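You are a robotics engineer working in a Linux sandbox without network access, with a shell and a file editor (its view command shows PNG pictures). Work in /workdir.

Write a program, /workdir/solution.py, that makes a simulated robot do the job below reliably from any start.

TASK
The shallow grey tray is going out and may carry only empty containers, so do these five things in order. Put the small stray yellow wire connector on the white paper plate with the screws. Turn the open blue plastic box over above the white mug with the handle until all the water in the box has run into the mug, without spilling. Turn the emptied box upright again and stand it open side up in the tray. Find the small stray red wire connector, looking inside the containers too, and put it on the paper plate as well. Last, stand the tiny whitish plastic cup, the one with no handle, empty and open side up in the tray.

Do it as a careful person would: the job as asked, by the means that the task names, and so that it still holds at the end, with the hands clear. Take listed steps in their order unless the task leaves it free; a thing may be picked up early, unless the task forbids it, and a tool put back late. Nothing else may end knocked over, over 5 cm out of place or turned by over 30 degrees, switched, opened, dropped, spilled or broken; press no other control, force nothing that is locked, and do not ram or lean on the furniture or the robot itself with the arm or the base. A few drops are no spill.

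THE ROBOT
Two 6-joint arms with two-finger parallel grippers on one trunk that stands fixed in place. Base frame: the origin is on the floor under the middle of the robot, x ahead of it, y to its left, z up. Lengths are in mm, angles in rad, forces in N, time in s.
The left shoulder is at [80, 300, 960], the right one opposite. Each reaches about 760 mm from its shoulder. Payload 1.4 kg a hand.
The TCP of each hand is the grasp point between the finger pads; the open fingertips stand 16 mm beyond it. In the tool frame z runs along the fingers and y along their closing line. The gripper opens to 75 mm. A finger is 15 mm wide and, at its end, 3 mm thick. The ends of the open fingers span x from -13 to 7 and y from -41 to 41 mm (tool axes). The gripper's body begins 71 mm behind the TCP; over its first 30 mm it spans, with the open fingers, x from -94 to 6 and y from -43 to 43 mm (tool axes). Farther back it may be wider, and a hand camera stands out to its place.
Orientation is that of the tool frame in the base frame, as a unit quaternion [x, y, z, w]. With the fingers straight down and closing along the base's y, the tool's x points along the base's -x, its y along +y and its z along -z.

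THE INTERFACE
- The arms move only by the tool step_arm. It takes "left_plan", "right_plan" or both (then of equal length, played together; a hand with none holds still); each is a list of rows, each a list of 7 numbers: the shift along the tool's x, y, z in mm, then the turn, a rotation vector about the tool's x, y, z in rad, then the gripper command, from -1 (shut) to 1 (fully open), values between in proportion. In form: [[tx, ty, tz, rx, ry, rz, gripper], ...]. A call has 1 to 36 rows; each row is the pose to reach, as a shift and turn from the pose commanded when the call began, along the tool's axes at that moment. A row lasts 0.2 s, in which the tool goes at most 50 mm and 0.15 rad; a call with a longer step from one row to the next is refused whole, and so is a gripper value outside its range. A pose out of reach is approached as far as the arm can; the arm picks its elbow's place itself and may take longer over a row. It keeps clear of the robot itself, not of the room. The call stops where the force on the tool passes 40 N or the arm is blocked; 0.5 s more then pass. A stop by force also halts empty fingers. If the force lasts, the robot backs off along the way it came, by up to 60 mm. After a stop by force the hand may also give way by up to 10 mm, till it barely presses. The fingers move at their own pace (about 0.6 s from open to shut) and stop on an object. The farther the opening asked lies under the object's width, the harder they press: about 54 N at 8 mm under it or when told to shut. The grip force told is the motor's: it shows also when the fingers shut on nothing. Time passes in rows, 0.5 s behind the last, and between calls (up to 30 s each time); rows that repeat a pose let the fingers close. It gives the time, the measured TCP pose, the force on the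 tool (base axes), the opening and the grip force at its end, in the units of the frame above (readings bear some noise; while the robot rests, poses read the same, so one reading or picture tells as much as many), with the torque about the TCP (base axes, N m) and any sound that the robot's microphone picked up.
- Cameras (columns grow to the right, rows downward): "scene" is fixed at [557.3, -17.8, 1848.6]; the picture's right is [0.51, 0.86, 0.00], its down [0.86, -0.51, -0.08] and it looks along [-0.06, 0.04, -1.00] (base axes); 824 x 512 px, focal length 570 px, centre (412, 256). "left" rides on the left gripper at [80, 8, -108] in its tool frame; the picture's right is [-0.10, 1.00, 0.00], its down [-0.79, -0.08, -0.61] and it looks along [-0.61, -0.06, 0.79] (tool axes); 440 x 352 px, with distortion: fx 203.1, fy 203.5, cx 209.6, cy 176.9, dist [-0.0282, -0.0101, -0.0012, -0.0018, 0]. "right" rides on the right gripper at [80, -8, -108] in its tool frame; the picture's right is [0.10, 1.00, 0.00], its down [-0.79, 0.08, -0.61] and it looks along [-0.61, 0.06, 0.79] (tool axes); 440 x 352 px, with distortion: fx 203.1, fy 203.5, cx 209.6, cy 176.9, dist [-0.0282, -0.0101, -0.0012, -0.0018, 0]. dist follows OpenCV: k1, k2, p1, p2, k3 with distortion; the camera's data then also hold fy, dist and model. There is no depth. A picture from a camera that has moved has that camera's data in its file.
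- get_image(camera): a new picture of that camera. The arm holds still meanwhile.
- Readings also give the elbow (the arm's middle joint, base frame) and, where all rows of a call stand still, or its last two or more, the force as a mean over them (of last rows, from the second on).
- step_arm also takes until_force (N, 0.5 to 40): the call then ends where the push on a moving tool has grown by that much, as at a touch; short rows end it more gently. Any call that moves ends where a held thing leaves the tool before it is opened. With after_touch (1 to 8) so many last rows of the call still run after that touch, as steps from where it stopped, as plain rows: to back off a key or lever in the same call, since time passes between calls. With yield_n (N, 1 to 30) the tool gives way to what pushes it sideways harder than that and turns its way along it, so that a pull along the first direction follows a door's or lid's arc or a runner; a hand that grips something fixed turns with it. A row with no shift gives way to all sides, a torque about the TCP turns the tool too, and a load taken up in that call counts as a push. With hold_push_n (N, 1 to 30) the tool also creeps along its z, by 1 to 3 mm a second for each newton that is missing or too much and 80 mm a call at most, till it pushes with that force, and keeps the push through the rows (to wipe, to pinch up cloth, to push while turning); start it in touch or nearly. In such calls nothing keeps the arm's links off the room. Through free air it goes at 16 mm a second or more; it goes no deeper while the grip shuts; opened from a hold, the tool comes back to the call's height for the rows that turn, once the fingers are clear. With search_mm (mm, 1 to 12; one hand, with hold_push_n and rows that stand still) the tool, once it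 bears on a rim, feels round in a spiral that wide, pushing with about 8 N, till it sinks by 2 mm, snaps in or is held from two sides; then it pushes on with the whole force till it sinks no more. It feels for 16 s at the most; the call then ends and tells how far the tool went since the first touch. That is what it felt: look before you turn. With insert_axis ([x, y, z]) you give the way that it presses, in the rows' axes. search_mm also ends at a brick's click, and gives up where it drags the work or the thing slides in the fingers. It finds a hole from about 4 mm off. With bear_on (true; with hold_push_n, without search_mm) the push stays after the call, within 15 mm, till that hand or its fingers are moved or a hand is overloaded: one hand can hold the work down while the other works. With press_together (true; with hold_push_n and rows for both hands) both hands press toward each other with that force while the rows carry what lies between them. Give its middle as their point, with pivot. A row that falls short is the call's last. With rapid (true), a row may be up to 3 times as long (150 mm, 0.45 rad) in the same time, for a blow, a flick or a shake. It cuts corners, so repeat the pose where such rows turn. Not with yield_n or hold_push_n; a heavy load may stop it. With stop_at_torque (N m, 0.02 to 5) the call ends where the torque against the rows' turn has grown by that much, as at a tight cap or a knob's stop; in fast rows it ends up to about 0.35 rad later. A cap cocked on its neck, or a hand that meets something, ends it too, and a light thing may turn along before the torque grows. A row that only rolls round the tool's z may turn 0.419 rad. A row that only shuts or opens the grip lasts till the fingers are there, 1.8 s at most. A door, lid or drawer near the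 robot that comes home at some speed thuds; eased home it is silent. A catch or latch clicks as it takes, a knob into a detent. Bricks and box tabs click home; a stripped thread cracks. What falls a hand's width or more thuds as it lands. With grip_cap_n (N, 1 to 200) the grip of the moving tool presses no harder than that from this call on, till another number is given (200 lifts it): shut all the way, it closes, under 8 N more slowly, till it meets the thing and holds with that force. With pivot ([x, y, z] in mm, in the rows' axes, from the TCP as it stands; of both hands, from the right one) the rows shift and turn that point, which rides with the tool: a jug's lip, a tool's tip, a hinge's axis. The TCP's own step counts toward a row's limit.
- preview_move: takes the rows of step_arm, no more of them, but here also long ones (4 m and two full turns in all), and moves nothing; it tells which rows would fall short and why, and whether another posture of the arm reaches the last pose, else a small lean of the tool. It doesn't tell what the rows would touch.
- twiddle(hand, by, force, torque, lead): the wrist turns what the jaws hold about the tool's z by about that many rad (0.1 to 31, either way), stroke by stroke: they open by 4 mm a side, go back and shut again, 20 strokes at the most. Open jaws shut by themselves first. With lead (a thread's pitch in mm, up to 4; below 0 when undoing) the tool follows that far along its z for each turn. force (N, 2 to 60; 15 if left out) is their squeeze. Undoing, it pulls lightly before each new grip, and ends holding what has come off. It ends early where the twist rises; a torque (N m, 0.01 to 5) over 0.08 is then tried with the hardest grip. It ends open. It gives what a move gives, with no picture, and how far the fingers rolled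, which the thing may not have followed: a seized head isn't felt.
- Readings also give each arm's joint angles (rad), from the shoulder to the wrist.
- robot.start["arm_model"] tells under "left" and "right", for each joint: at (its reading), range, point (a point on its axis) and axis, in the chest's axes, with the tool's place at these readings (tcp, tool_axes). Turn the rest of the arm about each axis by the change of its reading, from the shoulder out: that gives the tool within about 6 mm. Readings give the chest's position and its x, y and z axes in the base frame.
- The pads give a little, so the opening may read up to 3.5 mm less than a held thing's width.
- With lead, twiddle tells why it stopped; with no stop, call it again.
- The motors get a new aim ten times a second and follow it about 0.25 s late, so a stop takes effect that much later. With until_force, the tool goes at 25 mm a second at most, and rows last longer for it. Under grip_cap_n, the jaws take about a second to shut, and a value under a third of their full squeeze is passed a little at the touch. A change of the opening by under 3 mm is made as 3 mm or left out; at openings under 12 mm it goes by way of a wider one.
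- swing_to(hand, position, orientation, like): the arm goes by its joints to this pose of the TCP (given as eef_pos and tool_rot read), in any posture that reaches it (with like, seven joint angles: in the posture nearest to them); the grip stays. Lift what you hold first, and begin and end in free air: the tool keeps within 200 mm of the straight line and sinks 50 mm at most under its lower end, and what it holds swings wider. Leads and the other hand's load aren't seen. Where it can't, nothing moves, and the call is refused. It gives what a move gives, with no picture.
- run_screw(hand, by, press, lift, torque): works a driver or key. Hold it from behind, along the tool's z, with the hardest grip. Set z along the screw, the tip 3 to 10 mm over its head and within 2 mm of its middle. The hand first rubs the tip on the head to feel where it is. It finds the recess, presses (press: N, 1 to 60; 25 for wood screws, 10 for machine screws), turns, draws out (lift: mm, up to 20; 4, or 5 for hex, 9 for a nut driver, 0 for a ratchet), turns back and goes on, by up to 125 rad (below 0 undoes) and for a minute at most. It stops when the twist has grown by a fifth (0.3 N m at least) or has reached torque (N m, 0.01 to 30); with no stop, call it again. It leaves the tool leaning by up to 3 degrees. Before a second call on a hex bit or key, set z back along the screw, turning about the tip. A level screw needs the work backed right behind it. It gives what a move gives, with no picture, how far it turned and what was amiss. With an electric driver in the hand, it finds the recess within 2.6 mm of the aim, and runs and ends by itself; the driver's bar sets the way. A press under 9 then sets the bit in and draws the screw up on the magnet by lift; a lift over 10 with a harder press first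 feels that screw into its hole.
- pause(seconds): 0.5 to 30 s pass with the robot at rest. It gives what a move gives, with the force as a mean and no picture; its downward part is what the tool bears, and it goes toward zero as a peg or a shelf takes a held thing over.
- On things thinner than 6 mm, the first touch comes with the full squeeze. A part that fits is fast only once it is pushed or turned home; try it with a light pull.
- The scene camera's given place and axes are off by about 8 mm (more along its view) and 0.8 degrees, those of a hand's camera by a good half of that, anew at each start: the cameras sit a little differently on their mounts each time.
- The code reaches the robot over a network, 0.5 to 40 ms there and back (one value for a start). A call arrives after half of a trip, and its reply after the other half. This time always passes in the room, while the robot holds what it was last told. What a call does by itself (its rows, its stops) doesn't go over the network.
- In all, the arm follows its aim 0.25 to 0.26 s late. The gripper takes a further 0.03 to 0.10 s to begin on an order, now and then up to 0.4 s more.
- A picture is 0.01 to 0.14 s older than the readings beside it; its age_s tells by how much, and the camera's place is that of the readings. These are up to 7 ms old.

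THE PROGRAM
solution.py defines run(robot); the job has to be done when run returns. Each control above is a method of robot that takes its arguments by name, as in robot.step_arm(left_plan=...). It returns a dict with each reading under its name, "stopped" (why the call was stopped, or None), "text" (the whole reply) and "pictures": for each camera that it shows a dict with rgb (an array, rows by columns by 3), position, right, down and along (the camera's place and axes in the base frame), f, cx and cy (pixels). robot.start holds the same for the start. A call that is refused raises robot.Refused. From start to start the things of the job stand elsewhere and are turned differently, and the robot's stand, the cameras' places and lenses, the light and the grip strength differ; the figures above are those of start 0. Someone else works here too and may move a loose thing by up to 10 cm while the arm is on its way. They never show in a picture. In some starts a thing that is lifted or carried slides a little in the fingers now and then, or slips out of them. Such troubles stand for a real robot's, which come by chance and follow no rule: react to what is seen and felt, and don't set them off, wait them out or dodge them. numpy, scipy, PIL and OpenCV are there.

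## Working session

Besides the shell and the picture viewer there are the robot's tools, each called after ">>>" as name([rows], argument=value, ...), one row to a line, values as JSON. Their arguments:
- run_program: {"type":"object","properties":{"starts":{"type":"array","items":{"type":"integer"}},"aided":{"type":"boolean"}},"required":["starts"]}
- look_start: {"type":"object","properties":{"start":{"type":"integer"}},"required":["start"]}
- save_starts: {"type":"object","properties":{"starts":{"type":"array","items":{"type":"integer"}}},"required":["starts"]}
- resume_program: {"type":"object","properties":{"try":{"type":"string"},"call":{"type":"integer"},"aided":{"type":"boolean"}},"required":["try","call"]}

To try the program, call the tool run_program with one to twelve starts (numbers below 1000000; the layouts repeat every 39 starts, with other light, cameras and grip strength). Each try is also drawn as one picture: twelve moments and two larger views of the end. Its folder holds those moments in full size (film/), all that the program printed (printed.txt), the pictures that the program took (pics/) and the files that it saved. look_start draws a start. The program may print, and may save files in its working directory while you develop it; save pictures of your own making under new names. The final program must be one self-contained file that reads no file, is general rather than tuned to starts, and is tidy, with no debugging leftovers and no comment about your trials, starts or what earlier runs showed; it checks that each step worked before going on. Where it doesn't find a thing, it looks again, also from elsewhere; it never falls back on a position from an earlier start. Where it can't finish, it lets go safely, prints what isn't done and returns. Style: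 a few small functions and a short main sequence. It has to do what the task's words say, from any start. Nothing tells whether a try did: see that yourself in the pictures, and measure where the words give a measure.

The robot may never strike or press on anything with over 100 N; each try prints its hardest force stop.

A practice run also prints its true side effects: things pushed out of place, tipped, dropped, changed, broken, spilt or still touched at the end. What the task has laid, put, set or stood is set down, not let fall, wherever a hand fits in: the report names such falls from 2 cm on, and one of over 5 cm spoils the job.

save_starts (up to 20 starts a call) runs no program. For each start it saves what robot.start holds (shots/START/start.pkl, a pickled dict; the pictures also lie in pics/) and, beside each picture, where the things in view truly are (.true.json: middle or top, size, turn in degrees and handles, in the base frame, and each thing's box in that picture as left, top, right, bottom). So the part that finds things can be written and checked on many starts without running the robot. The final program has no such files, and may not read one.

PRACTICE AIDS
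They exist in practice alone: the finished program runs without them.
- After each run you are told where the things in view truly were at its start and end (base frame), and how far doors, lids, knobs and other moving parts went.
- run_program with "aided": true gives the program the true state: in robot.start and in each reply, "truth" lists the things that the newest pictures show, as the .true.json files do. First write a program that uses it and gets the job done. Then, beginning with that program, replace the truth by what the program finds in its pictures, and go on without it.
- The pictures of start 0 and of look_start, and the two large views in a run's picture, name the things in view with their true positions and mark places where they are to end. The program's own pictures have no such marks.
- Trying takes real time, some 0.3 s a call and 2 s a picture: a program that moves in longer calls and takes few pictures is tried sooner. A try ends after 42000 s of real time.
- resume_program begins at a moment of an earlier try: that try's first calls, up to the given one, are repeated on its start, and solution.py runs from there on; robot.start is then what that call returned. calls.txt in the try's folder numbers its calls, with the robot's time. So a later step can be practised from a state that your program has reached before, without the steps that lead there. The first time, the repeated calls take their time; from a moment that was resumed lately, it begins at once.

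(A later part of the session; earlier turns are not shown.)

```bash
cd /workdir; cat src/10_base.py src/20_vision.py src/25_track.py src/27_find.py
```

```text
"""Readies the grey tray: both stray connectors go on the paper plate, the box's water into the mug, and the
empty box and cup upright into the tray.

The program surveys the bench from above, does the first step that the survey does not show as done, and surveys
again. Close to the work, the hands' cameras tell where hand and things truly are. Lengths are in mm, angles in rad,
and poses are 4x4 matrices in the base frame.
"""
import copy
from collections import namedtuple

import cv2
import numpy as np
from scipy.optimize import least_squares
from scipy.spatial.transform import Rotation

BENCH = 747.0                       # height of the bench top
UP = np.array([0.0, 0.0, 1.0])
RNG = np.random.default_rng(0)


class Failed(Exception):
    """A step did not work."""


# ---------------------------------------------------------------- geometry

def frame(place=(0, 0, 0), turn=None):
    """4x4 poses from places and rotation matrices; either may be a stack."""
    place, turn = np.asarray(place, float), np.eye(3) if turn is None else turn
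    pose = np.zeros(np.broadcast_shapes(place.shape[:-1], turn.shape[:-2]) + (4, 4))
    pose[..., :3, :3], pose[..., :3, 3], pose[..., 3, 3] = turn, place, 1
    return pose


def spin(vector):
    """Rotation matrices from rotation vectors."""
    vector = np.asarray(vector, float)
    return Rotation.from_rotvec(vector.reshape(-1, 3)).as_matrix().reshape(vector.shape + (3,))


def about(axis, angle):
    return spin(np.multiply.outer(angle, np.eye(3)['xyz'.index(axis)]))


def rotvec(matrix):
    return Rotation.from_matrix(matrix.reshape(-1, 3, 3)).as_rotvec().reshape(matrix.shape[:-1])


def inv(pose):
    return np.linalg.inv(pose)


def norm(vector):
    return np.linalg.norm(vector, axis=-1)


def unit(vector):
    return vector / (norm(vector)[..., None] + 1e-9)


def apply(pose, points):
    """Points (n, 3) carried by one pose or by a stack of poses."""
    return points @ np.swapaxes(pose[..., :3, :3], -1, -2) + pose[..., None, :3, 3]


def nudged(pose, change):
    """The pose shifted by change[:3] and turned about its own origin by change[3:], in base axes."""
    change = np.asarray(change, float)
    return frame(pose[..., :3, 3] + change[..., :3], spin(change[..., 3:]) @ pose[..., :3, :3])


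def gap(pose, goal):
    """The change that nudges pose onto goal."""
    turn = rotvec(goal[..., :3, :3] @ np.swapaxes(pose[..., :3, :3], -1, -2))
    return np.concatenate([goal[..., :3, 3] - pose[..., :3, 3], turn], -1)


def shifted(pose, shift):
    return frame(pose[..., :3, 3] + shift, pose[..., :3, :3])


def between(start, goal, share):
    """Poses on the straight way from start to goal."""
    return nudged(start, np.multiply.outer(share, gap(start, goal)))


def heading(pose):
    return np.arctan2(pose[..., 1, 0], pose[..., 0, 0])


class Shape:
    """An upright solid: a rectangle (half sides a, b) rounded by a radius that goes from foot to top."""

    def __init__(self, a, b, foot, top, height, wall=0.0, floor=None):
        self.a, self.b, self.foot, self.top, self.height = a, b, foot, top, height
        self.wall, self.floor = wall, floor
        self.reach = np.hypot(a, b) + max(foot, top)

    def ring(self, z, inset=0.0, count=64):
        """Evenly spaced points of the outline at height z, and their outward normals."""
        angle = np.linspace(0, 2 * np.pi, 81) + 0.01
        normal = np.c_[np.cos(angle), np.sin(angle)]
        core = np.sign(normal) * [self.a, self.b]
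        run = np.r_[0, np.cumsum(norm(np.diff(core + self.top * normal, axis=0)))]
        at = np.linspace(0, run[-1], count, endpoint=False)
        core, normal = (np.c_[np.interp(at, run, v[:, 0]), np.interp(at, run, v[:, 1])] for v in (core, normal))
        normal = unit(normal)
        return np.c_[core + (self.radius(z) - inset) * normal, np.full(count, z)], np.c_[normal, np.zeros(count)]

    def radius(self, z):
        return self.foot + (self.top - self.foot) * np.clip(z / self.height, 0, 1)

    def beside(self, p):
        """Level distance of points from the outer wall, negative inside."""
        x, y = np.abs(p[..., 0]) - self.a, np.abs(p[..., 1]) - self.b
        core = np.hypot(np.maximum(x, 0), np.maximum(y, 0)) + np.minimum(np.maximum(x, y), 0)
        return core - self.radius(p[..., 2])

    def distance(self, p, hollow=True):
        """Distance of points from the solid, or from its wall and floor if it is a container."""
        side, over = self.beside(p), p[..., 2] - self.height
        if hollow and self.floor is not None:
            floor = np.maximum(side, p[..., 2] - self.floor)
            side = np.maximum(side, -side - self.wall)
            return np.minimum(floor, np.hypot(np.maximum(side, 0), np.maximum(over, 0)))
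        return np.hypot(np.maximum(side, 0), np.maximum(over, 0)) + np.minimum(np.maximum(side, over), 0)

    def skin(self, count=24, levels=4):
        return np.concatenate([self.ring(z, count=count)[0] for z in np.linspace(0, self.height, levels)])

    def edges(self, eye):
        """Points and tangents of the edges that show from eye (all in the shape's own frame)."""
        density = 2 if norm(eye) < 190 else 1
        count = int(np.clip(1.5 * self.reach * density, 40, 160))
        (top, normal), foot = self.ring(self.height, count=count), self.ring(0, count=count)[0]
        tangent, rise = np.cross(UP, normal), top - foot
        front = np.sum(np.cross(tangent, rise) * (eye - foot), 1) > 0
        rim = np.ones(count, bool) if eye[2] > self.height else front
        parts = [(top[rim], tangent[rim]), (foot[front][::3 - density], tangent[front][::3 - density])]
        if self.wall and eye[2] > self.height:
            parts.append((self.ring(self.height, self.wall, count)[0], tangent))
        along = np.linspace(0.1, 0.9, int(self.height * density / 5))[:, None]
        for i in np.flatnonzero(front != np.roll(front, 1)):
            i = i if front[i] else i - 1
            parts.append((foot[i] + along * rise[i], np.tile(unit(rise[i]), (len(along), 1))))
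        return [np.concatenate(part) for part in zip(*parts)]


CONNECTOR = Shape(0, 0, 6.6, 3.7, 26)
SHAPES = {
    'tray': Shape(88, 58, 11.6, 11.6, 40, wall=2, floor=4),
    'plate': Shape(0, 0, 85, 117.7, 19, floor=4),
    'box': Shape(43.5, 24.5, 4, 4, 70, wall=2.5, floor=3),
    'mug': Shape(0, 0, 39, 39, 95, wall=4, floor=6),
    'handle': Shape(14, 0, 7, 7, 82),
    'cup': Shape(0, 0, 19, 28, 31, wall=0.8, floor=4),
    'can': Shape(0, 0, 33, 33, 122),
    'yellow': CONNECTOR,
    'red': CONNECTOR,
}
CONNECTORS = ('yellow', 'red')
GOALS = {'yellow': 'plate', 'box': 'tray', 'red': 'plate', 'cup': 'tray'}       # what goes where, in the order of the job


def without(things, *names):
    return {name: pose for name, pose in things.items() if name not in names}


def within(base, name, pose, margin=0):
    """Whether a pose lies over the floor of the container that stands at base."""
    return SHAPES[name].beside((pose[:3, 3] - base[:3, 3]) @ base[:3, :3]) < -margin


# ---------------------------------------------------------------- pictures

def sample(image, uv):
    """Interpolated values of an image at any array of pixel places; zero outside."""
    flat = uv.reshape(-1, 2).astype(np.float32)
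    grid = np.concatenate([flat, np.zeros((-len(flat) % 512, 2), np.float32)]).reshape(-1, 512, 2)
    values = cv2.remap(image, grid, None, cv2.INTER_LINEAR) if len(flat) else image[:0]
    return values.reshape((-1,) + image.shape[2:])[:len(flat)].reshape(uv.shape[:-1] + image.shape[2:])


def blur(image, sigma):
    return cv2.GaussianBlur(image.astype(np.float32), (0, 0), sigma)


def edge_field(rgb, sigma):
    """Edge strength (0 to 1) times the cosine and sine of twice the edge's normal direction."""
    image = blur(np.sqrt(rgb.astype(np.float32) + 4), sigma)
    gx, gy = (cv2.Sobel(image, -1, *order) * (0.5 + sigma) / 8 for order in ((1, 0), (0, 1)))
    field = np.dstack([(gx * gx - gy * gy).sum(2), 2 * (gx * gy).sum(2)])
    strength = np.sqrt(norm(field))[..., None] + 1e-6
    return (field / strength / (strength + 1.2)).astype(np.float32)


def doubled(tangent):
    """The direction of a tangent in the picture, in the terms of edge_field."""
    x, y = unit(tangent).T
    return np.c_[y * y - x * x, -2 * x * y].astype(np.float32)


class View:
    """A picture with its camera. `free` marks the pixels that the robot's own hand does not cover."""

    def __init__(self, picture):
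        axes = np.array([picture['right'], picture['down'], picture['along']]).T
        self.pose = frame(picture['position'], spin(rotvec(axes)))
        self.rgb = np.asarray(picture['rgb'])
        self.focal = np.array([picture['f'], picture.get('fy', picture['f'])])
        self.centre = np.array([picture['cx'], picture['cy']]) - 0.5
        self.dist = np.asarray(picture.get('dist', np.zeros(5)), float)
        self.free = np.ones(self.rgb.shape[:2], np.float32)
        self.fields = {}

    @property
    def eye(self):
        return self.pose[:3, 3]

    def project(self, points):
        local = (points - self.eye) @ self.pose[:3, :3]
        x, y = (local[..., i] / np.maximum(local[..., 2], 1) for i in (0, 1))
        k1, k2, p1, p2, k3 = self.dist
        r = np.minimum(x * x + y * y, 3)
        uv = np.stack([x * k + 2 * p1 * x * y + p2 * (r + 2 * x * x), y * k + p1 * (r + 2 * y * y) + 2 * p2 * x * y], -1)
        return np.clip(uv * self.focal + self.centre, -2000, 2000)

    def rays(self, uv):
        flat = ((uv - self.centre) / self.focal).reshape(-1, 1, 2)
        flat = cv2.undistortPoints(flat, np.eye(3), self.dist).reshape(uv.shape)
        return np.concatenate([flat, np.ones(uv.shape[:-1] + (1,))], -1) @ self.pose[:3, :3].T

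    def at_height(self, uv, z):
        rays = self.rays(np.asarray(uv, float))
        return self.eye + rays * ((z - self.eye[2]) / np.minimum(rays[..., 2:], -0.02))

    def shows(self, points):
        return sample(self.free, self.project(points)) > 0.99

    def edges(self, sigma):
        if sigma not in self.fields:
            self.fields[sigma] = edge_field(self.rgb, sigma)
        return self.fields[sigma]

    def only(self, tint):
        """A copy in which all that lacks a tint is plain grey."""
        view = copy.copy(self)
        view.rgb, view.fields = 150 + (self.rgb - 150.0) * tint[..., None], {}
        return view

    def cover(self, points, margin=4, mask=None):
        """Takes the picture of a convex body out of the free pixels, or out of another mask."""
        points = points[(points - self.eye) @ self.pose[:3, 2] > 5]
        if len(points):
            hull, mask = cv2.convexHull(np.round(self.project(points)).astype(np.int32)), self.free if mask is None else mask
            cv2.fillConvexPoly(mask, hull, 0)
            cv2.polylines(mask, [hull], True, 0, 2 * margin + 1)

    def uncovered(self, things, margin=2):
        """The free pixels that show none of these things."""
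        mask = self.free.copy()
        for name, pose in things.items():
            self.cover(apply(pose, SHAPES[name].skin(levels=2)), margin, mask)
        return mask


def hidden(points, eye, things):
    """Which points lie behind one of the things, seen from eye."""
    result = np.zeros(len(points), bool)
    for name, pose in things.items():
        shape = SHAPES[name]
        local, target = apply(inv(pose), points), apply(inv(pose), eye[None])[0]
        way = unit(target - local)
        nearest = np.sum(([0, 0, shape.height / 2] - local) * way, 1)
        steps = np.maximum(nearest[:, None] + np.linspace(-1, 1, 15) * np.hypot(shape.reach, shape.height / 2), 0)
        inside = shape.distance(local[:, None] + steps[..., None] * way[:, None], hollow=False).min(1) < 0
        at_rim = local + way * (shape.height - local[:, 2:]) / np.maximum(way[:, 2:], 0.01)
        result |= np.where(shape.distance(local, hollow=False) > 1.5, inside, shape.beside(at_rim) > 2)
    return result


def outline(view, name, pose, others):
    """Points and tangents of the edges of a thing that this view should show."""
    points, tangents = SHAPES[name].edges(apply(inv(pose), view.eye[None])[0])
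    points, tangents = apply(pose, points), tangents @ pose[:3, :3].T
    keep = view.shows(points) & ~hidden(points, view.eye, {n: p for n, p in others.items() if n != name})
    return points[keep], tangents[keep]


def flow(view, points, pivot):
    """Pixel motion of points (n, 2, 6) for a shift and a turn about pivot."""
    moves = [np.broadcast_to(e, points.shape) for e in np.eye(3)] + [np.cross(e, points - pivot) for e in np.eye(3)]
    here = view.project(points)
    return np.stack([(view.project(points + 1e-3 * move) - here) * 1e3 for move in moves], -1)


class EdgeCue:
    """Scores small rigid motions of model edges by how well they then lie on the picture's edges."""

    def __init__(self, view, points, tangents, pivot):
        self.view, self.uv, self.flow = view, view.project(points), flow(view, points, pivot)
        step = view.project(points + tangents) - self.uv
        self.direction, self.weight = doubled(step), np.clip(norm(step), 0.15, 1).astype(np.float32)

    def matches(self, changes, scale):
        uv = self.uv + (changes @ self.flow.reshape(-1, 6).T).reshape(len(changes), -1, 2)
        field = sample(self.view.edges(max(scale, 0.8)), uv)
        return np.maximum(field[..., 0] * self.direction[:, 0] + field[..., 1] * self.direction[:, 1], 0)

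    def score(self, changes, scale):
        return self.matches(changes, scale) @ self.weight

    def quality(self, change):
        """The match (0 to 1) of the edges of that direction which match worst."""
        matches, angle = self.matches(change[None], 1.0)[0], np.arange(8) * np.pi / 4
        weights = self.weight * np.maximum(np.c_[np.cos(angle), np.sin(angle)] @ self.direction.T, 0)
        return np.min((weights @ matches + 4 * np.average(matches, weights=self.weight)) / (weights.sum(1) + 4))


def align(cues, spread, scales):
    """The rigid motion (shift, turn) that suits the cues best, by annealing from coarse to fine pixel scales.

    spread is the standard deviation that each of the six parts is expected to have.
    """
    spread = np.asarray(spread, float)
    motion = np.concatenate([cue.flow for cue in cues]).reshape(-1, 6) * spread
    stiffness = motion.T @ motion / max(len(motion), 1)
    best = np.zeros((1, 6))
    trials = RNG.normal(size=(int(150 * scales[0] ** 2), 6))
    for scale in np.repeat(scales, 3):
        trials = np.concatenate([best, trials])
        scores = sum(cue.score(trials * spread, scale) for cue in cues) - 0.25 * np.sum(trials ** 2, 1)
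        best = trials[np.argsort(-scores)[:int(4 + 10 * scale)]]
        steps = np.linalg.cholesky(np.linalg.inv(4 * np.eye(6) + 9 * stiffness / scale ** 2))
        trials = best[RNG.integers(len(best), size=200)] + RNG.normal(size=(200, 6)) @ steps.T
< truncated lines 337-395 >
... hand picture's camera, off by about doubt (mm), from the bench and the things on it.

    Gives the evidence for the new pose.
    """
    spread = doubt * np.repeat([1, 0.0042], 3)
    for reach, scales in ((min(int(4.5 * doubt), 64), (5, 3, 2, 1.2)[doubt < 5:]), (6, (1.2, 0.6, 0.3))):
        edges = [outline(view, name, pose, things) for name, pose in things.items() if SHAPES[name].floor]
        cues = [EdgeCue(view, *[np.concatenate(part) for part in zip(*edges)], pivot),
                GroundCue(view, ground, things, pivot, reach)]
        change = align(cues, spread, scales)
        view.pose = inv(nudged(frame(pivot), change) @ frame(-pivot)) @ view.pose
    peak = sum(cue.score(change[None], 0.8)[0] for cue in cues)
    around = change + RNG.normal(size=(60, 6)) * [4, 4, 4, 0.02, 0.02, 0.02]
    return peak - np.median(sum(cue.score(around, 0.8) for cue in cues))


# ---------------------------------------------------------------- finding things

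CELL = 2.0
GRID = np.dstack(np.meshgrid(np.arange(200, 790, CELL), np.arange(-440, 500, CELL)))
LID = Shape(0, 0, 31.8, 31.8, 122, wall=9.6)     # the rings round the can's lid
LOOKS = {       # the outline from above, a colour, and the band inside the rim that has this colour
    'plate': (SHAPES['plate'], 'pale', (4, 50)), 'tray': (SHAPES['tray'], 'grey', (4, 30)),
    'box': (SHAPES['box'], 'blue', (1, 5)), 'mug': (SHAPES['mug'], 'neutral', (1, 30)),
    'cup': (SHAPES['cup'], 'pale', (2, 10)), 'can': (LID, 'bench', (-5, 2))}


def ramp(value, low, high):
    return np.clip((value - low) / (high - low), 0, 1)


def tints(rgb, white):
    """How much (0 to 1) each pixel has each of the colours that matter."""
    r, g, b = np.moveaxis(np.log((rgb + 10.0) / (white + 10.0)).astype(np.float32), -1, 0)
    neutral = ramp(r - b, 0.2, 0.08) * ramp(b - r, 0.5, 0.3)
    wood = ramp(r - b, 0.08, 0.18) * ramp(r, -0.45, -0.25) * ramp(r - g, 0.55, 0.35)
    return {'neutral': neutral, 'pale': neutral * ramp(g, -0.6, -0.3), 'grey': neutral * ramp(g, -0.2, -0.4),
            'blue': ramp(b - r, 0.35, 0.7), 'fiery': ramp(r - g, 0.4, 0.8), 'red': ramp(r - g, 0.4, 0.8) * ramp(g - b, 0.35, 0.2),
            'yellow': ramp(g - b, 0.25, 0.7) * ramp(r - g, 0.6, 0.4) * ramp(r - g, -0.1, 0),
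            'bench': np.maximum(wood, ramp(g, -0.3, -0.1))}


def grid_at(height):
    return np.dstack([GRID, np.full(GRID.shape[:2], BENCH + height)])


def mean_over(image, kernel, weight=1.0):
    return cv2.filter2D(image, -1, kernel * weight / kernel.sum())


def likelihood(name, things):
    """Weights for the grid's cells: where a thing stood, it most likely still stands."""
    return 1 + (norm(GRID - things[name][:2, 3]) < 8) if name in things else 1


def search(view, name, colours, things):
    """The likeliest pose of a container in a picture, where no other thing stands, and its score."""
    shape, colour, (near, deep) = LOOKS[name]
    uv = view.project(grid_at(shape.height))
    field, tint = edge_field(sample(view.rgb, uv), 0.6 if name == 'can' else 0.9), sample(colours[colour], uv)
    others = [n for n in things if n != name and n in LOOKS and name != GOALS.get(n) and n != GOALS.get(name)]
    room = sample(view.uncovered({n: things[n] for n in others}), uv) * likelihood(name, things)
    half = int(shape.reach / CELL) + 6
    x, y = np.meshgrid(*[np.arange(-half, half + 1) * CELL] * 2)
    found = []
    for angle in np.radians(np.arange(0, 180, 6) if shape.a else [0]):
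        side = shape.beside(np.dstack([x, y, np.full_like(x, shape.height)]) @ about('z', angle))
        down, right = np.gradient(side / CELL)
        rim = np.exp(-((side + shape.wall / 2) / (1.2 + shape.wall / 2)) ** 2)
        arcs = [rim] if shape.a else [rim * (np.cos(np.arctan2(y, x) - k * np.pi / 4) > 0.9) for k in range(8)]
        score = np.array([mean_over(field[..., 0], arc, right ** 2 - down ** 2) + mean_over(field[..., 1], arc, 2 * right * down)
                          for arc in arcs])
        score = score.mean(0) - 0.7 * score.std(0)
        if name == 'cup':                                           # unlike the can's lid, it has no rings and can hold things
            score *= ramp(mean_over(norm(field), (side > 4) & (side < 9)), 0.6, 0.2)
            score *= 1 + 1.5 * ramp(mean_over(sample(colours['red'], uv), side < -14), 0, 0.15)
        score *= mean_over(tint, (-side > near) & (-side < deep)) * room
        at = np.unravel_index(score.argmax(), score.shape)
        found.append((score[at], frame([*GRID[at], BENCH], about('z', angle))))
    return max(found, key=lambda entry: entry[0])


def find_handle(view, mug, colours):
    """The pose of the mug's handle: the pale bar that stands out from it and has an end."""
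    poses = frame(mug[:3, 3], about('z', np.radians(np.arange(0, 360, 3)))) @ frame([56, 0, 0])
    ridge = np.array([[-11, 0, 79], [-5, 0, 80], [1, 0, 79], [7, 0, 76], [12, 0, 71]])
    end = np.array([[17, 0, 66], [19, 0, 58], [20, 0, 50], [21, 0, 42]])

    def edge(points, along):
        uv = view.project(apply(poses, points))
        direction = doubled(view.project(apply(poses, points + along))[:, 0] - uv[:, 0])[:, None]
        return np.maximum(np.sum(sample(view.edges(0.8), uv) * direction, -1), 0.05)

    sides = np.prod([edge(ridge + [0, y, 0], [1, 0, 0]).mean(1) for y in (-7, 7)], 0)
    left, body, right = (sample(colours['pale'], view.project(apply(poses, ridge + [0, y, 0]))).mean(1) for y in (-14, 0, 14))
    return poses[np.argmax(sides * (edge(end, [0, 1, 0]).max(1) + 0.1) * (ramp(body, 0.7, 0.97) + 0.03) * (3.5 - left - right))]


def find_screws(view, plate):
    """Points of the plate's floor, in its own frame, that are darker than their surroundings."""
    floor = np.c_[np.mgrid[-74:75:3, -74:75:3].reshape(2, -1).T, np.full(2500, 8)]
    floor, green = floor[norm(floor[:, :2]) < 74], view.rgb[..., 1].astype(np.float32) + 1
    shade = green / cv2.morphologyEx(green, cv2.MORPH_CLOSE, np.ones((9, 9)))
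    return floor[sample(shade, view.project(apply(plate, floor))) < 0.7]


def find_spot(view, name, colours, things):
    """Where a connector's colour is strongest as a small spot of its own, after that strength."""
    uv = view.project(grid_at(15))
    usable = view.uncovered({n: p for n, p in things.items() if n == 'can'})
    tint, around = (sample(colours[colour] * usable, uv) for colour in (name, 'fiery' if name == 'red' else name))
    score = blur(tint, 4 / CELL) - 1.5 * np.maximum(blur(around, 14 / CELL) - 0.15, 0)
    at = np.unravel_index(np.argmax(score * likelihood(name, things)), score.shape)
    return score[at], frame([*GRID[at], BENCH])


def holders(pose, things):
    """The names of the containers in or on which a pose lies."""
    return [name for name, base in things.items() if SHAPES[name].floor and within(base, name, pose, -8)]


def grounded(pose, things):
    """The pose at the height of what lies under it."""
    return shifted(pose, (BENCH + sum(SHAPES[name].floor for name in holders(pose, things)) - pose[2, 3]) * UP)


def fit_connector(view, tint, pose, lay, things):
    """Fits a connector's silhouette, standing or lying, to its colour near a pose in a hand picture.

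    Gives the new pose, the match (None if too little of it can show), and whether it lies; in doubt, whether it lay.
    """
    free = view.uncovered({n: p for n, p in things.items() if n == 'can'})
    for name in set(holders(pose, things)) - {'plate'}:
        walls = np.ones_like(free)
        view.cover(apply(things[name], SHAPES[name].ring(SHAPES[name].height, 1.5)[0]), 0, walls)
        free *= 1 - walls
    shifts = np.c_[np.mgrid[-14:14.1:0.7, -14:14.1:0.7].reshape(2, -1).T, np.zeros(41 * 41)]
    middle, uv = view.project(pose[:3, 3] + 8 * UP), view.project(pose[:3, 3] + 8 * UP + shifts)
    turns = about('z', np.radians(np.arange(0, 360, 10)))
    rests, fits = [np.eye(4), *(frame(turn=turns) @ frame([-12, 0, 6], about('y', np.pi / 2)))], []
    for rest in rests:
        body = view.project(apply(rest, CONNECTOR.skin(levels=2)) + pose[:3, 3]) - middle + 45
        stamp = cv2.fillConvexPoly(np.zeros((91, 91), np.float32), cv2.convexHull(np.round(body).astype(np.int32)), 1)
        coloured, shown = (sample(cv2.filter2D(image, -1, stamp), uv) for image in (tint * free, free))
        score = (2 * coloured - shown) * (1 if bool(fits) == lay else 0.85) * (1 - (norm(shifts) / 45) ** 2)
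        at = score.argmax()
        fits.append((score[at], len(fits), shifts[at], coloured[at] / (shown[at] + 1), shown[len(shown) // 2] / stamp.sum()))
    _, index, shift, match, _ = max(fits, key=lambda entry: entry[0])
    turn, shown, away = turns[index - 1] if index else pose[:3, :3], fits[0][-1], unit((pose[:3, 3] - view.eye) * [1, 1, 0])
    if not index and abs(shift @ away) < 10:                        # with its foot hidden, its distance shows poorly
        shift = shift - away * (shift @ away) * ramp(shown, 1, 0.85)
    return frame(pose[:3, 3] + shift, turn), match if shown > 0.35 else None, index > 0


SLIDE = np.array([1, 1, 0, 0, 0, 0.02])     # the spread of a thing that stands on the bench, per mm of doubt
WIDE = (5, 3, 1.5, 0.8, 0.4)                # pixel scales for a thing that may be well off


class Bench:
    """What is known of the bench: where the things stand, and how its top looks from above.

    `unseen` names the things that the last survey missed, `lying` the connectors that lie on their sides, `restless`
    the things that `watch` has told of. `pours` and `turns` count what has been done with the box. `due` counts down
    the attempts to set each thing down by hand, which are made even if it has fallen into its place.
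    """

    def __init__(self, robot):
        self.robot, self.things, self.pours, self.turns = robot, {}, 0, 0
        self.unseen, self.lying, self.restless, self.due = set(), set(), set(), dict.fromkeys(GOALS, 5)
        view = View(robot.get_image(camera='scene')['pictures']['scene'])
        plate = search(view, 'plate', tints(view.rgb, np.percentile(view.rgb, 95, (0, 1))), {})[1]
        self.white = np.median(sample(view.rgb, view.project(apply(plate, SHAPES['plate'].ring(19, 10)[0]))), 0)
        rise = refine(view, 'plate', plate, {}, [3, 3, 20, 0, 0, 0])[0][2, 3] - BENCH
        view.pose = shifted(view.pose, -rise * UP)                  # the plate's known size gives the camera's height
        for name in LOOKS:
            self.find(view, name)
        colours = tints(view.rgb, self.white)
        top = cv2.morphologyEx((colours['bench'] > 0.5).astype(np.uint8), cv2.MORPH_OPEN, np.ones((7, 7)))
        glove = cv2.morphologyEx((colours['fiery'] > 0.3).astype(np.uint8), cv2.MORPH_OPEN, np.ones((3, 3)))
        self.ground, self.top = view, np.maximum(top, 1 - view.uncovered(self.things, 8))
        view.free = (cv2.dilate(top, np.ones((15, 15))) > cv2.dilate(glove, np.ones((5, 5)))) * view.uncovered(self.things)

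    def from_above(self, arms):
        view = View(self.robot.get_image(camera='scene')['pictures']['scene'])
        view.pose = self.ground.pose
        for arm in arms:
            arm.mask(view)
        return view

    def survey(self, arms):
        """Finds anew, from above, all the things that the arms do not hold."""
        self.view, held = self.from_above(arms), [arm.load for arm in arms]
        self.unseen = {name for name in (*LOOKS, *CONNECTORS) if name not in held and not self.find(self.view, name)}

    def sameness(self, view, name):
        """How much (0 to 1) of a container's pattern at the last survey is still there; None if too little shows."""
        region = self.view.free - self.view.uncovered({name: self.things[name]})
        then, now = (grain(picture.rgb)[region > 0] for picture in (self.view, view))
        shown = view.free[region > 0][:, None] * then
        return np.sum(shown * now) / np.sum(shown * then) if np.sum(shown * then) > 0.25 * np.sum(then * then) else None

    def watch(self, arm):
        """Fails if a container that shows from above, beside this arm, has left its place since the last survey."""
        view = self.from_above([arm])
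        for name in set(LOOKS) & set(self.things) - self.unseen - self.restless:
            sameness = self.sameness(view, name)
            if sameness is not None and sameness < 0.45:
                self.restless.add(name)
                raise Failed(f'the {name} seems to have moved')

    def find(self, view, name):
        """Searches the whole bench for a thing in one picture. Gives whether it is there."""
        colours, others = tints(view.rgb, self.white), without(self.things, name, *CONNECTORS)
        score, pose = (find_spot if name in CONNECTORS else search)(view, name, colours, self.things)
        pose = grounded(pose, others) if name in GOALS else pose
        if name in CONNECTORS:
            if score < 0.3:
                return False
            if name in self.lying and name in self.things and norm(gap(pose, self.things[name])[:2]) < 12:
                return True
            self.lying.discard(name)
        elif name == 'can':
            if score < 0.08:
                return False
        else:
            pose, match = refine(view, name, pose, others, (7 if name == 'mug' else 3) * SLIDE)
            if score < 0.02 or not match or match < 0.25:
                return False
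        self.things[name] = pose
        if name == 'mug':
            self.things['handle'] = find_handle(view, pose, colours)
        if name == 'plate':
            self.screws = find_screws(view, pose)
        return True

    def check(self, view, name, again=False):
        """Corrects a thing's pose from a hand picture; fails if the thing is not as it was thought to be.

        When it is checked again from very near, little of it shows, and a poor match is no news.
        """
        old, lay = self.things[name], name in self.lying
        if name in CONNECTORS:
            pose, match, lies = fit_connector(view, ramp(tints(view.rgb, self.white)[name], 0.1, 0.5), old, lay, self.things)
        else:
            (pose, match), lies = refine(view, name, old, self.things, 6 * SLIDE, WIDE), False
        least = 0.45 if name in CONNECTORS else 0.22
        if match is None or (again and match < least):
            return
        if match < least:
            raise Failed(f'the {name} is not where it was')
        self.things[name] = pose
        self.lying = self.lying - {name} | ({name} if lies else set())
        if lies != lay or norm(gap(old, pose)[:2]) > (12 if name in GOALS else 20) or abs(np.sin(gap(old, pose)[5])) > 0.4:
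            raise Failed(f'the {name} has moved')

    def box_blueness(self):
        """How blue the middle of the box's floor looks from above; water makes it grey."""
        middle = apply(self.things['box'], np.c_[np.mgrid[-20:21:4, -6:7:3].reshape(2, -1).T, np.full(55, 45)])
        return np.median(sample(tints(self.view.rgb, self.white)['blue'], self.view.project(middle)))
```

```bash
cd /workdir; tail -15 src/20_vision.py; cat src/25_track.py src/30_hand.py src/35_kin.py src/38_drift.py
```

```text
        trials = best[RNG.integers(len(best), size=200)] + RNG.normal(size=(200, 6)) @ steps.T
    return best[:3].mean(0) * spread


def refine(view, name, pose, others, spread, scales=(2.5, 1.5, 0.8, 0.4)):
    """Moves a thing onto its edges in the picture. Gives the new pose and the match (None if too little can show)."""
    match, spread = 0.0, np.array(spread) * [1, 1, 1, 1, 1, SHAPES[name].a > 0 or spread[3] > 0]
    for part in (scales[:-1], scales[-2:]):
        points, tangents = outline(view, name, pose, others)
        if len(points) < 20:
            return pose, None
        cue = EdgeCue(view, points, tangents, pose[:3, 3])
        change = align([cue], spread, part)
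        pose, match = nudged(pose, change), cue.quality(change)
    return pose, match


def grain(rgb):
    """The fine pattern of a picture, free of its brightness and colour cast."""
    image = np.log(rgb.astype(np.float32) + 20)
    return blur(image, 1.2) - blur(image, 4)


class GroundCue:
    """Scores small rigid motions of the bench by how well its pattern, known from above, lies in a hand picture."""
    HALF = 8

    def __init__(self, view, ground, things, pivot, reach):
        half, self.reach = self.HALF, reach
        height, width = view.free.shape
        points = view.at_height(np.dstack(np.meshgrid(np.arange(0, width, 4), np.arange(0, height, 4))) + 1.5, BENCH)
        points = cv2.resize(points, (width, height))
        uv = ground.project(points).astype(np.float32)
        usable = view.uncovered(things, 0) * cv2.remap(ground.free, uv, None, cv2.INTER_NEAREST)
        usable *= norm(points - view.eye) < min(3.2 * (view.eye[2] - BENCH), 650)
        usable = cv2.erode(usable, np.ones((2 * half + 3,) * 2), borderValue=0)
        expected, seen = grain(cv2.remap(ground.rgb, uv, None, cv2.INTER_LINEAR)), grain(view.rgb)
        texture = np.sqrt(cv2.blur((expected ** 2).mean(2), (2 * half + 1,) * 2)) * usable
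        cells = [(v, u) for v in range(0, height, 11) for u in range(0, width, 11) if texture[v, u] > 0.004]
        cells = np.array(cells, int).reshape(-1, 2)[RNG.permutation(len(cells))[:140]]
        seen = cv2.copyMakeBorder(seen, *[half + reach] * 4, cv2.BORDER_CONSTANT)
        size = 2 * (half + reach) + 1
        self.maps = np.zeros((max(len(cells), 1), 2 * reach + 1, 2 * reach + 1), np.float32)
        for i, (v, u) in enumerate(cells):
            patch = expected[v - half:v + half + 1, u - half:u + half + 1]
            self.maps[i] = cv2.matchTemplate(seen[v:v + size, u:u + size], patch, cv2.TM_CCOEFF_NORMED)
        self.maps = np.maximum(self.maps.reshape(-1, 2 * reach + 1), 0) ** 3
        self.flow = flow(view, points[cells[:, 0], cells[:, 1]], pivot)
        self.origin = np.c_[np.zeros(len(cells)), np.arange(len(cells)) * (2 * reach + 1)] + reach
        self.blurred = {}

    def score(self, changes, scale):
        if scale not in self.blurred:
            self.blurred[scale] = blur(self.maps, 0.7 * scale) * max(scale, 1) ** 0.5 if scale > 1 else self.maps
        moves = (changes @ self.flow.reshape(-1, 6).T).reshape(len(changes), -1, 2)
        return 2.5 * sample(self.blurred[scale], self.origin + np.clip(moves, -self.reach, self.reach)).sum(1)


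def track(view, ground, things, pivot, doubt):
    """Corrects the pose of a hand picture's camera, off by about doubt (mm), from the bench and the things on it.

    Gives the evidence for the new pose.
    """
    spread = doubt * np.repeat([1, 0.0042], 3)
    for reach, scales in ((min(int(4.5 * doubt), 64), (5, 3, 2, 1.2)[doubt < 5:]), (6, (1.2, 0.6, 0.3))):
        edges = [outline(view, name, pose, things) for name, pose in things.items() if SHAPES[name].floor]
        cues = [EdgeCue(view, *[np.concatenate(part) for part in zip(*edges)], pivot),
                GroundCue(view, ground, things, pivot, reach)]
        change = align(cues, spread, scales)
        view.pose = inv(nudged(frame(pivot), change) @ frame(-pivot)) @ view.pose
    peak = sum(cue.score(change[None], 0.8)[0] for cue in cues)
    around = change + RNG.normal(size=(60, 6)) * [4, 4, 4, 0.02, 0.02, 0.02]
    return peak - np.median(sum(cue.score(around, 0.8) for cue in cues))


# ---------------------------------------------------------------- the hand's shape (tool frame)

OPEN = 75.0
FINGER = np.array([                 # z, x from, x to, thickness
    [15.4, -6.3, 5.6, 2.9], [5, -14.5, 6.3, 4.1], [-10, -25, 7.2, 5.6], [-25, -34, 8.1, 10], [-40, -41.6, 9.1, 15.4],
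    [-58, -58, 10, 25], [-62, -90, 10, 26], [-72, -94, 10, 26], [-92, -94, 10, 15]])


def block(low, high):
    return np.array([[x, y, z] for x in (low[0], high[0]) for y in (low[1], high[1]) for z in (low[2], high[2])], float)


def finger_edges(width):
    """Points and tangents of the fingers' edges that the hand's own camera sees."""
    z, far, near, thick = FINGER[:5].T
    lines = [np.c_[far, 0 * z, z], np.c_[near, 0 * z, z], np.c_[near, thick, z]]
    lines.append(np.array([line[0] for line in lines]))
    lines = [(line + [0, width / 2, 0]) * [1, side, 1] for line in lines for side in (-1, 1)]
    points = np.concatenate([np.linspace(a, b, 8)[1:-1] for line in lines for a, b in zip(line, line[1:])])
    return points, np.repeat(unit(np.concatenate([np.diff(line, axis=0) for line in lines])), 6, axis=0)


def cover_hand(view, tool, width):
    """Marks the pixels of a hand picture that show the hand itself."""
    for side in (-1, 1):
        for part in (FINGER[:4], FINGER[3:]):
            corners = [[x, side * (width / 2 + t), z] for z, *xs, thick in part for x in xs for t in (0, thick)]
            view.cover(apply(tool, np.array(corners)), margin=2)
    view.cover(apply(tool, block((-96, -width / 2 - 28, -92), (10, width / 2 + 28, -67))))
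    view.cover(apply(tool, block((-96, -52, -150), (10, 52, -90))))


def hand_points(width):
    """Points all over the fingers, the gripper's body, the camera and the wrist."""
    z = np.array([15.4, 10, 4, -2, -8, -14, -21, -30, -40, -49, -58, -62, -72, -92])
    x0, x1, thick = (np.interp(-z, -FINGER[:, 0], FINGER[:, i]) for i in (1, 2, 3))
    points = [[x, side * (width / 2 + t), z[i]] for i in range(len(z)) for side in (-1, 1)
              for x in np.linspace(x0[i], x1[i], 2 + i // 4) for t in (0, thick[i])]
    points += [[x, y, -70] for x in (-94, -60, -27, 8) for y in (-30, -10, 10, 30)]
    points += [[x, y, -110] for x in (-94, -44, 6) for y in (-50, 50)]
    points += [[-44 + 36 * np.cos(a), 36 * np.sin(a), z] for a in np.arange(6) * np.pi / 3 for z in (-145, -190)]
    points += [[x, 0, -132] for x in (20, 45)] + list(block((70, -20, -140), (106, 20, -104)))
    return np.array(points, float)


def find_mount(views, width):
    """Where a camera truly sits on its hand, from pictures of the fingers that are posed in the tool frame."""
    mount = views[0].pose
    for scales in ((3, 2, 1.2), (1.2, 0.6, 0.3)):
        for view in views:
            view.pose = mount
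        cues = [EdgeCue(view, *finger_edges(width), np.zeros(3)) for view in views]
        mount = inv(nudged(np.eye(4), align(cues, [4, 4, 4, 0.008, 0.008, 0.008], scales))) @ mount
    return mount


# ---------------------------------------------------------------- the arm's joints

JOINTS = [0, 1, 3, 4, 5, 6]         # the readings hold a dummy at index 2
LEAST_BEND = 0.62                   # the hand's true place is unsteady when the elbow is any straighter
RESERVE = np.array([0.04, 0.04, 0.04, 0.03, 0.15, 0.04])    # of each joint's range, kept free at both ends


class Linkage:
    """Forward and inverse kinematics of one arm, from the model that the robot gives."""

    def __init__(self, start, side):
        model = start['arm_model'][side]
        chest = frame(start['chest position'], np.array(start['chest axes']).T)
        self.zero, (low, high) = np.array(model['at'])[JOINTS], np.array(model['range'])[JOINTS].T
        self.low, self.high = low + RESERVE, high - RESERVE
        self.low[2] = LEAST_BEND
        self.points = apply(chest, np.array(model['point'])[JOINTS])
        self.axes = unit(np.array(model['axis'])[JOINTS] @ chest[:3, :3].T)
        self.tool = chest @ frame(model['tcp'], spin(rotvec(np.array(model['tool_axes']).T)))
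        self.sign = np.sign(self.axes[0, 2])
        square = np.array([0, 0, np.pi / 2, 0, np.pi / 2, 0])       # upper arm upright, all the rest level
        tool, (base, shoulder, elbow, wrist, swivel, _) = self.forward(square, joints=True)
        self.base, self.offset = np.r_[base[:2], shoulder[2]], shoulder[0] - base[0]
        self.upper, self.fore, self.neck = elbow[2] - shoulder[2], norm((wrist - elbow)[[0, 2]]), swivel[0] - wrist[0]
        self.crook = np.arcsin((wrist[2] - elbow[2]) / self.fore)    # the elbow's angle when the arm is straight
        self.swivel = apply(inv(tool), np.array([[swivel[0], wrist[1], wrist[2]]]))[0]

    def forward(self, q, joints=False):
        moved, places = np.eye(4), []
        for i, (point, axis) in enumerate(zip(self.points, self.axes)):
            places.append(apply(moved, point[None])[..., 0, :])
            turn = spin(np.multiply.outer(q[..., i] - self.zero[i], axis))
            moved = moved @ frame(point - turn @ point, turn)
        return (moved @ self.tool, places) if joints else moved @ self.tool

    def inverse(self, tool):
        """Joint angles for tool poses, elbow up. Out of reach, the elbow's angle is beyond its limit."""
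        x, z = tool[..., :3, 0], tool[..., :3, 2]
        wrist = tool[..., :3, 3] + tool[..., :3, :3] @ self.swivel - self.base
        turn = np.arctan2(wrist[..., 1], wrist[..., 0])
        c, s = np.cos(turn), np.sin(turn)
        pitch = (np.arctan2(-z[..., 2], z[..., 0] * c + z[..., 1] * s) + 1.9) % (2 * np.pi) - 1.9
        yaw = np.arcsin(np.clip(z[..., 0] * s - z[..., 1] * c, -1, 1))
        out = np.hypot(wrist[..., 0], wrist[..., 1]) - self.offset - self.neck * np.cos(pitch)
        high = wrist[..., 2] + self.neck * np.sin(pitch)
        cos_bend = (out ** 2 + high ** 2 - self.upper ** 2 - self.fore ** 2) / (2 * self.upper * self.fore)
        bend = np.arccos(np.clip(cos_bend, -1, 1))
        lift = np.arctan2(out, high) - np.arctan2(self.fore * np.sin(bend), self.upper + self.fore * np.cos(bend))
        elbow = bend + self.crook - np.maximum(cos_bend - 1, 0)
        under = np.stack([-np.sin(pitch) * c, -np.sin(pitch) * s, -np.cos(pitch)], -1)
        roll = np.arctan2(np.sum(np.cross(under, x) * z, -1), np.sum(under * x, -1))
        return np.stack([self.sign * turn, lift, elbow, pitch - lift - bend - self.crook + np.pi / 2,
                         np.pi / 2 + self.sign * yaw, self.sign * roll], -1)

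    def slack(self, q):
        """How far (rad) the nearest joint is from its limit. For the elbow, 0.1 stands for 20 mm of spare reach."""
        under, bend = q - self.low, q[..., 2] - self.crook
        under[..., 2] = (bend * np.abs(bend) - (LEAST_BEND - self.crook) ** 2) / 3
        return np.minimum(under, self.high - q).min(-1)

    def bounded(self, q):
        """The joint angles within their limits. An elbow that is too straight bends so that the hand draws back in line."""
        more = np.clip(LEAST_BEND - q[..., 2:3], 0, LEAST_BEND - self.crook)
        return np.clip(q - more * [0, 0.5, 0, 0.5, 0, 0], self.low, self.high)


class Drift:
    """Learns from the hand's pictures where the hand truly is at given joint readings.

    The model has an offset and a gain for each joint, a fixed change of pose, and a rest that is smooth in the joints.
    """
    MIDDLE = np.array([0, 0.4, 1.5, 0.8, 1.57, 0])
    PRIOR = np.r_[[0.03] * 6, [0.015] * 6, 9, 9, 4, [0.02] * 3]
    REST = np.array([1.5, 1.5, 1.5, 0.005, 0.005, 0.005])

    def __init__(self, link):
        self.link, self.terms = link, np.zeros(18)
        self.q, self.seen, self.weights = np.zeros((0, 6)), np.zeros((0, 4, 4)), np.zeros((0, 6))

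    def likeness(self, q):
        return np.exp(-0.5 * np.sum((q[..., None, :] - self.q) ** 2, -1) / 0.35 ** 2)

    def trend(self, q, terms):
        return nudged(self.link.forward(q + terms[:6] + terms[6:12] * (q - self.MIDDLE)), terms[12:])

    def pose(self, q):
        return nudged(self.trend(q, self.terms), self.likeness(q) @ self.weights)

    def joints(self, pose, exact=True):
        """The joint readings at which the hand truly has these poses."""
        def undo(rest):
            q = self.link.inverse(nudged(pose, -self.terms[12:] - rest))
            return (q - self.terms[:6] + self.terms[6:12] * self.MIDDLE) / (1 + self.terms[6:12])
        q = undo(0)
        return undo(self.likeness(q) @ self.weights) if exact else q

    def learn(self, q, pose):
        self.q, self.seen = np.r_[self.q, [q]], np.r_[self.seen, [pose]]
        covariance = self.likeness(self.q) + 0.2 * np.eye(len(self.q))
        whiten = inv(np.linalg.cholesky(covariance))

        def misfit(scaled):
            return np.r_[(whiten @ gap(self.trend(self.q, scaled * self.PRIOR), self.seen) / self.REST).ravel(), scaled]

        self.terms = least_squares(misfit, self.terms / self.PRIOR, max_nfev=6).x * self.PRIOR
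        self.weights = np.linalg.solve(covariance, gap(self.trend(self.q, self.terms), self.seen))
```

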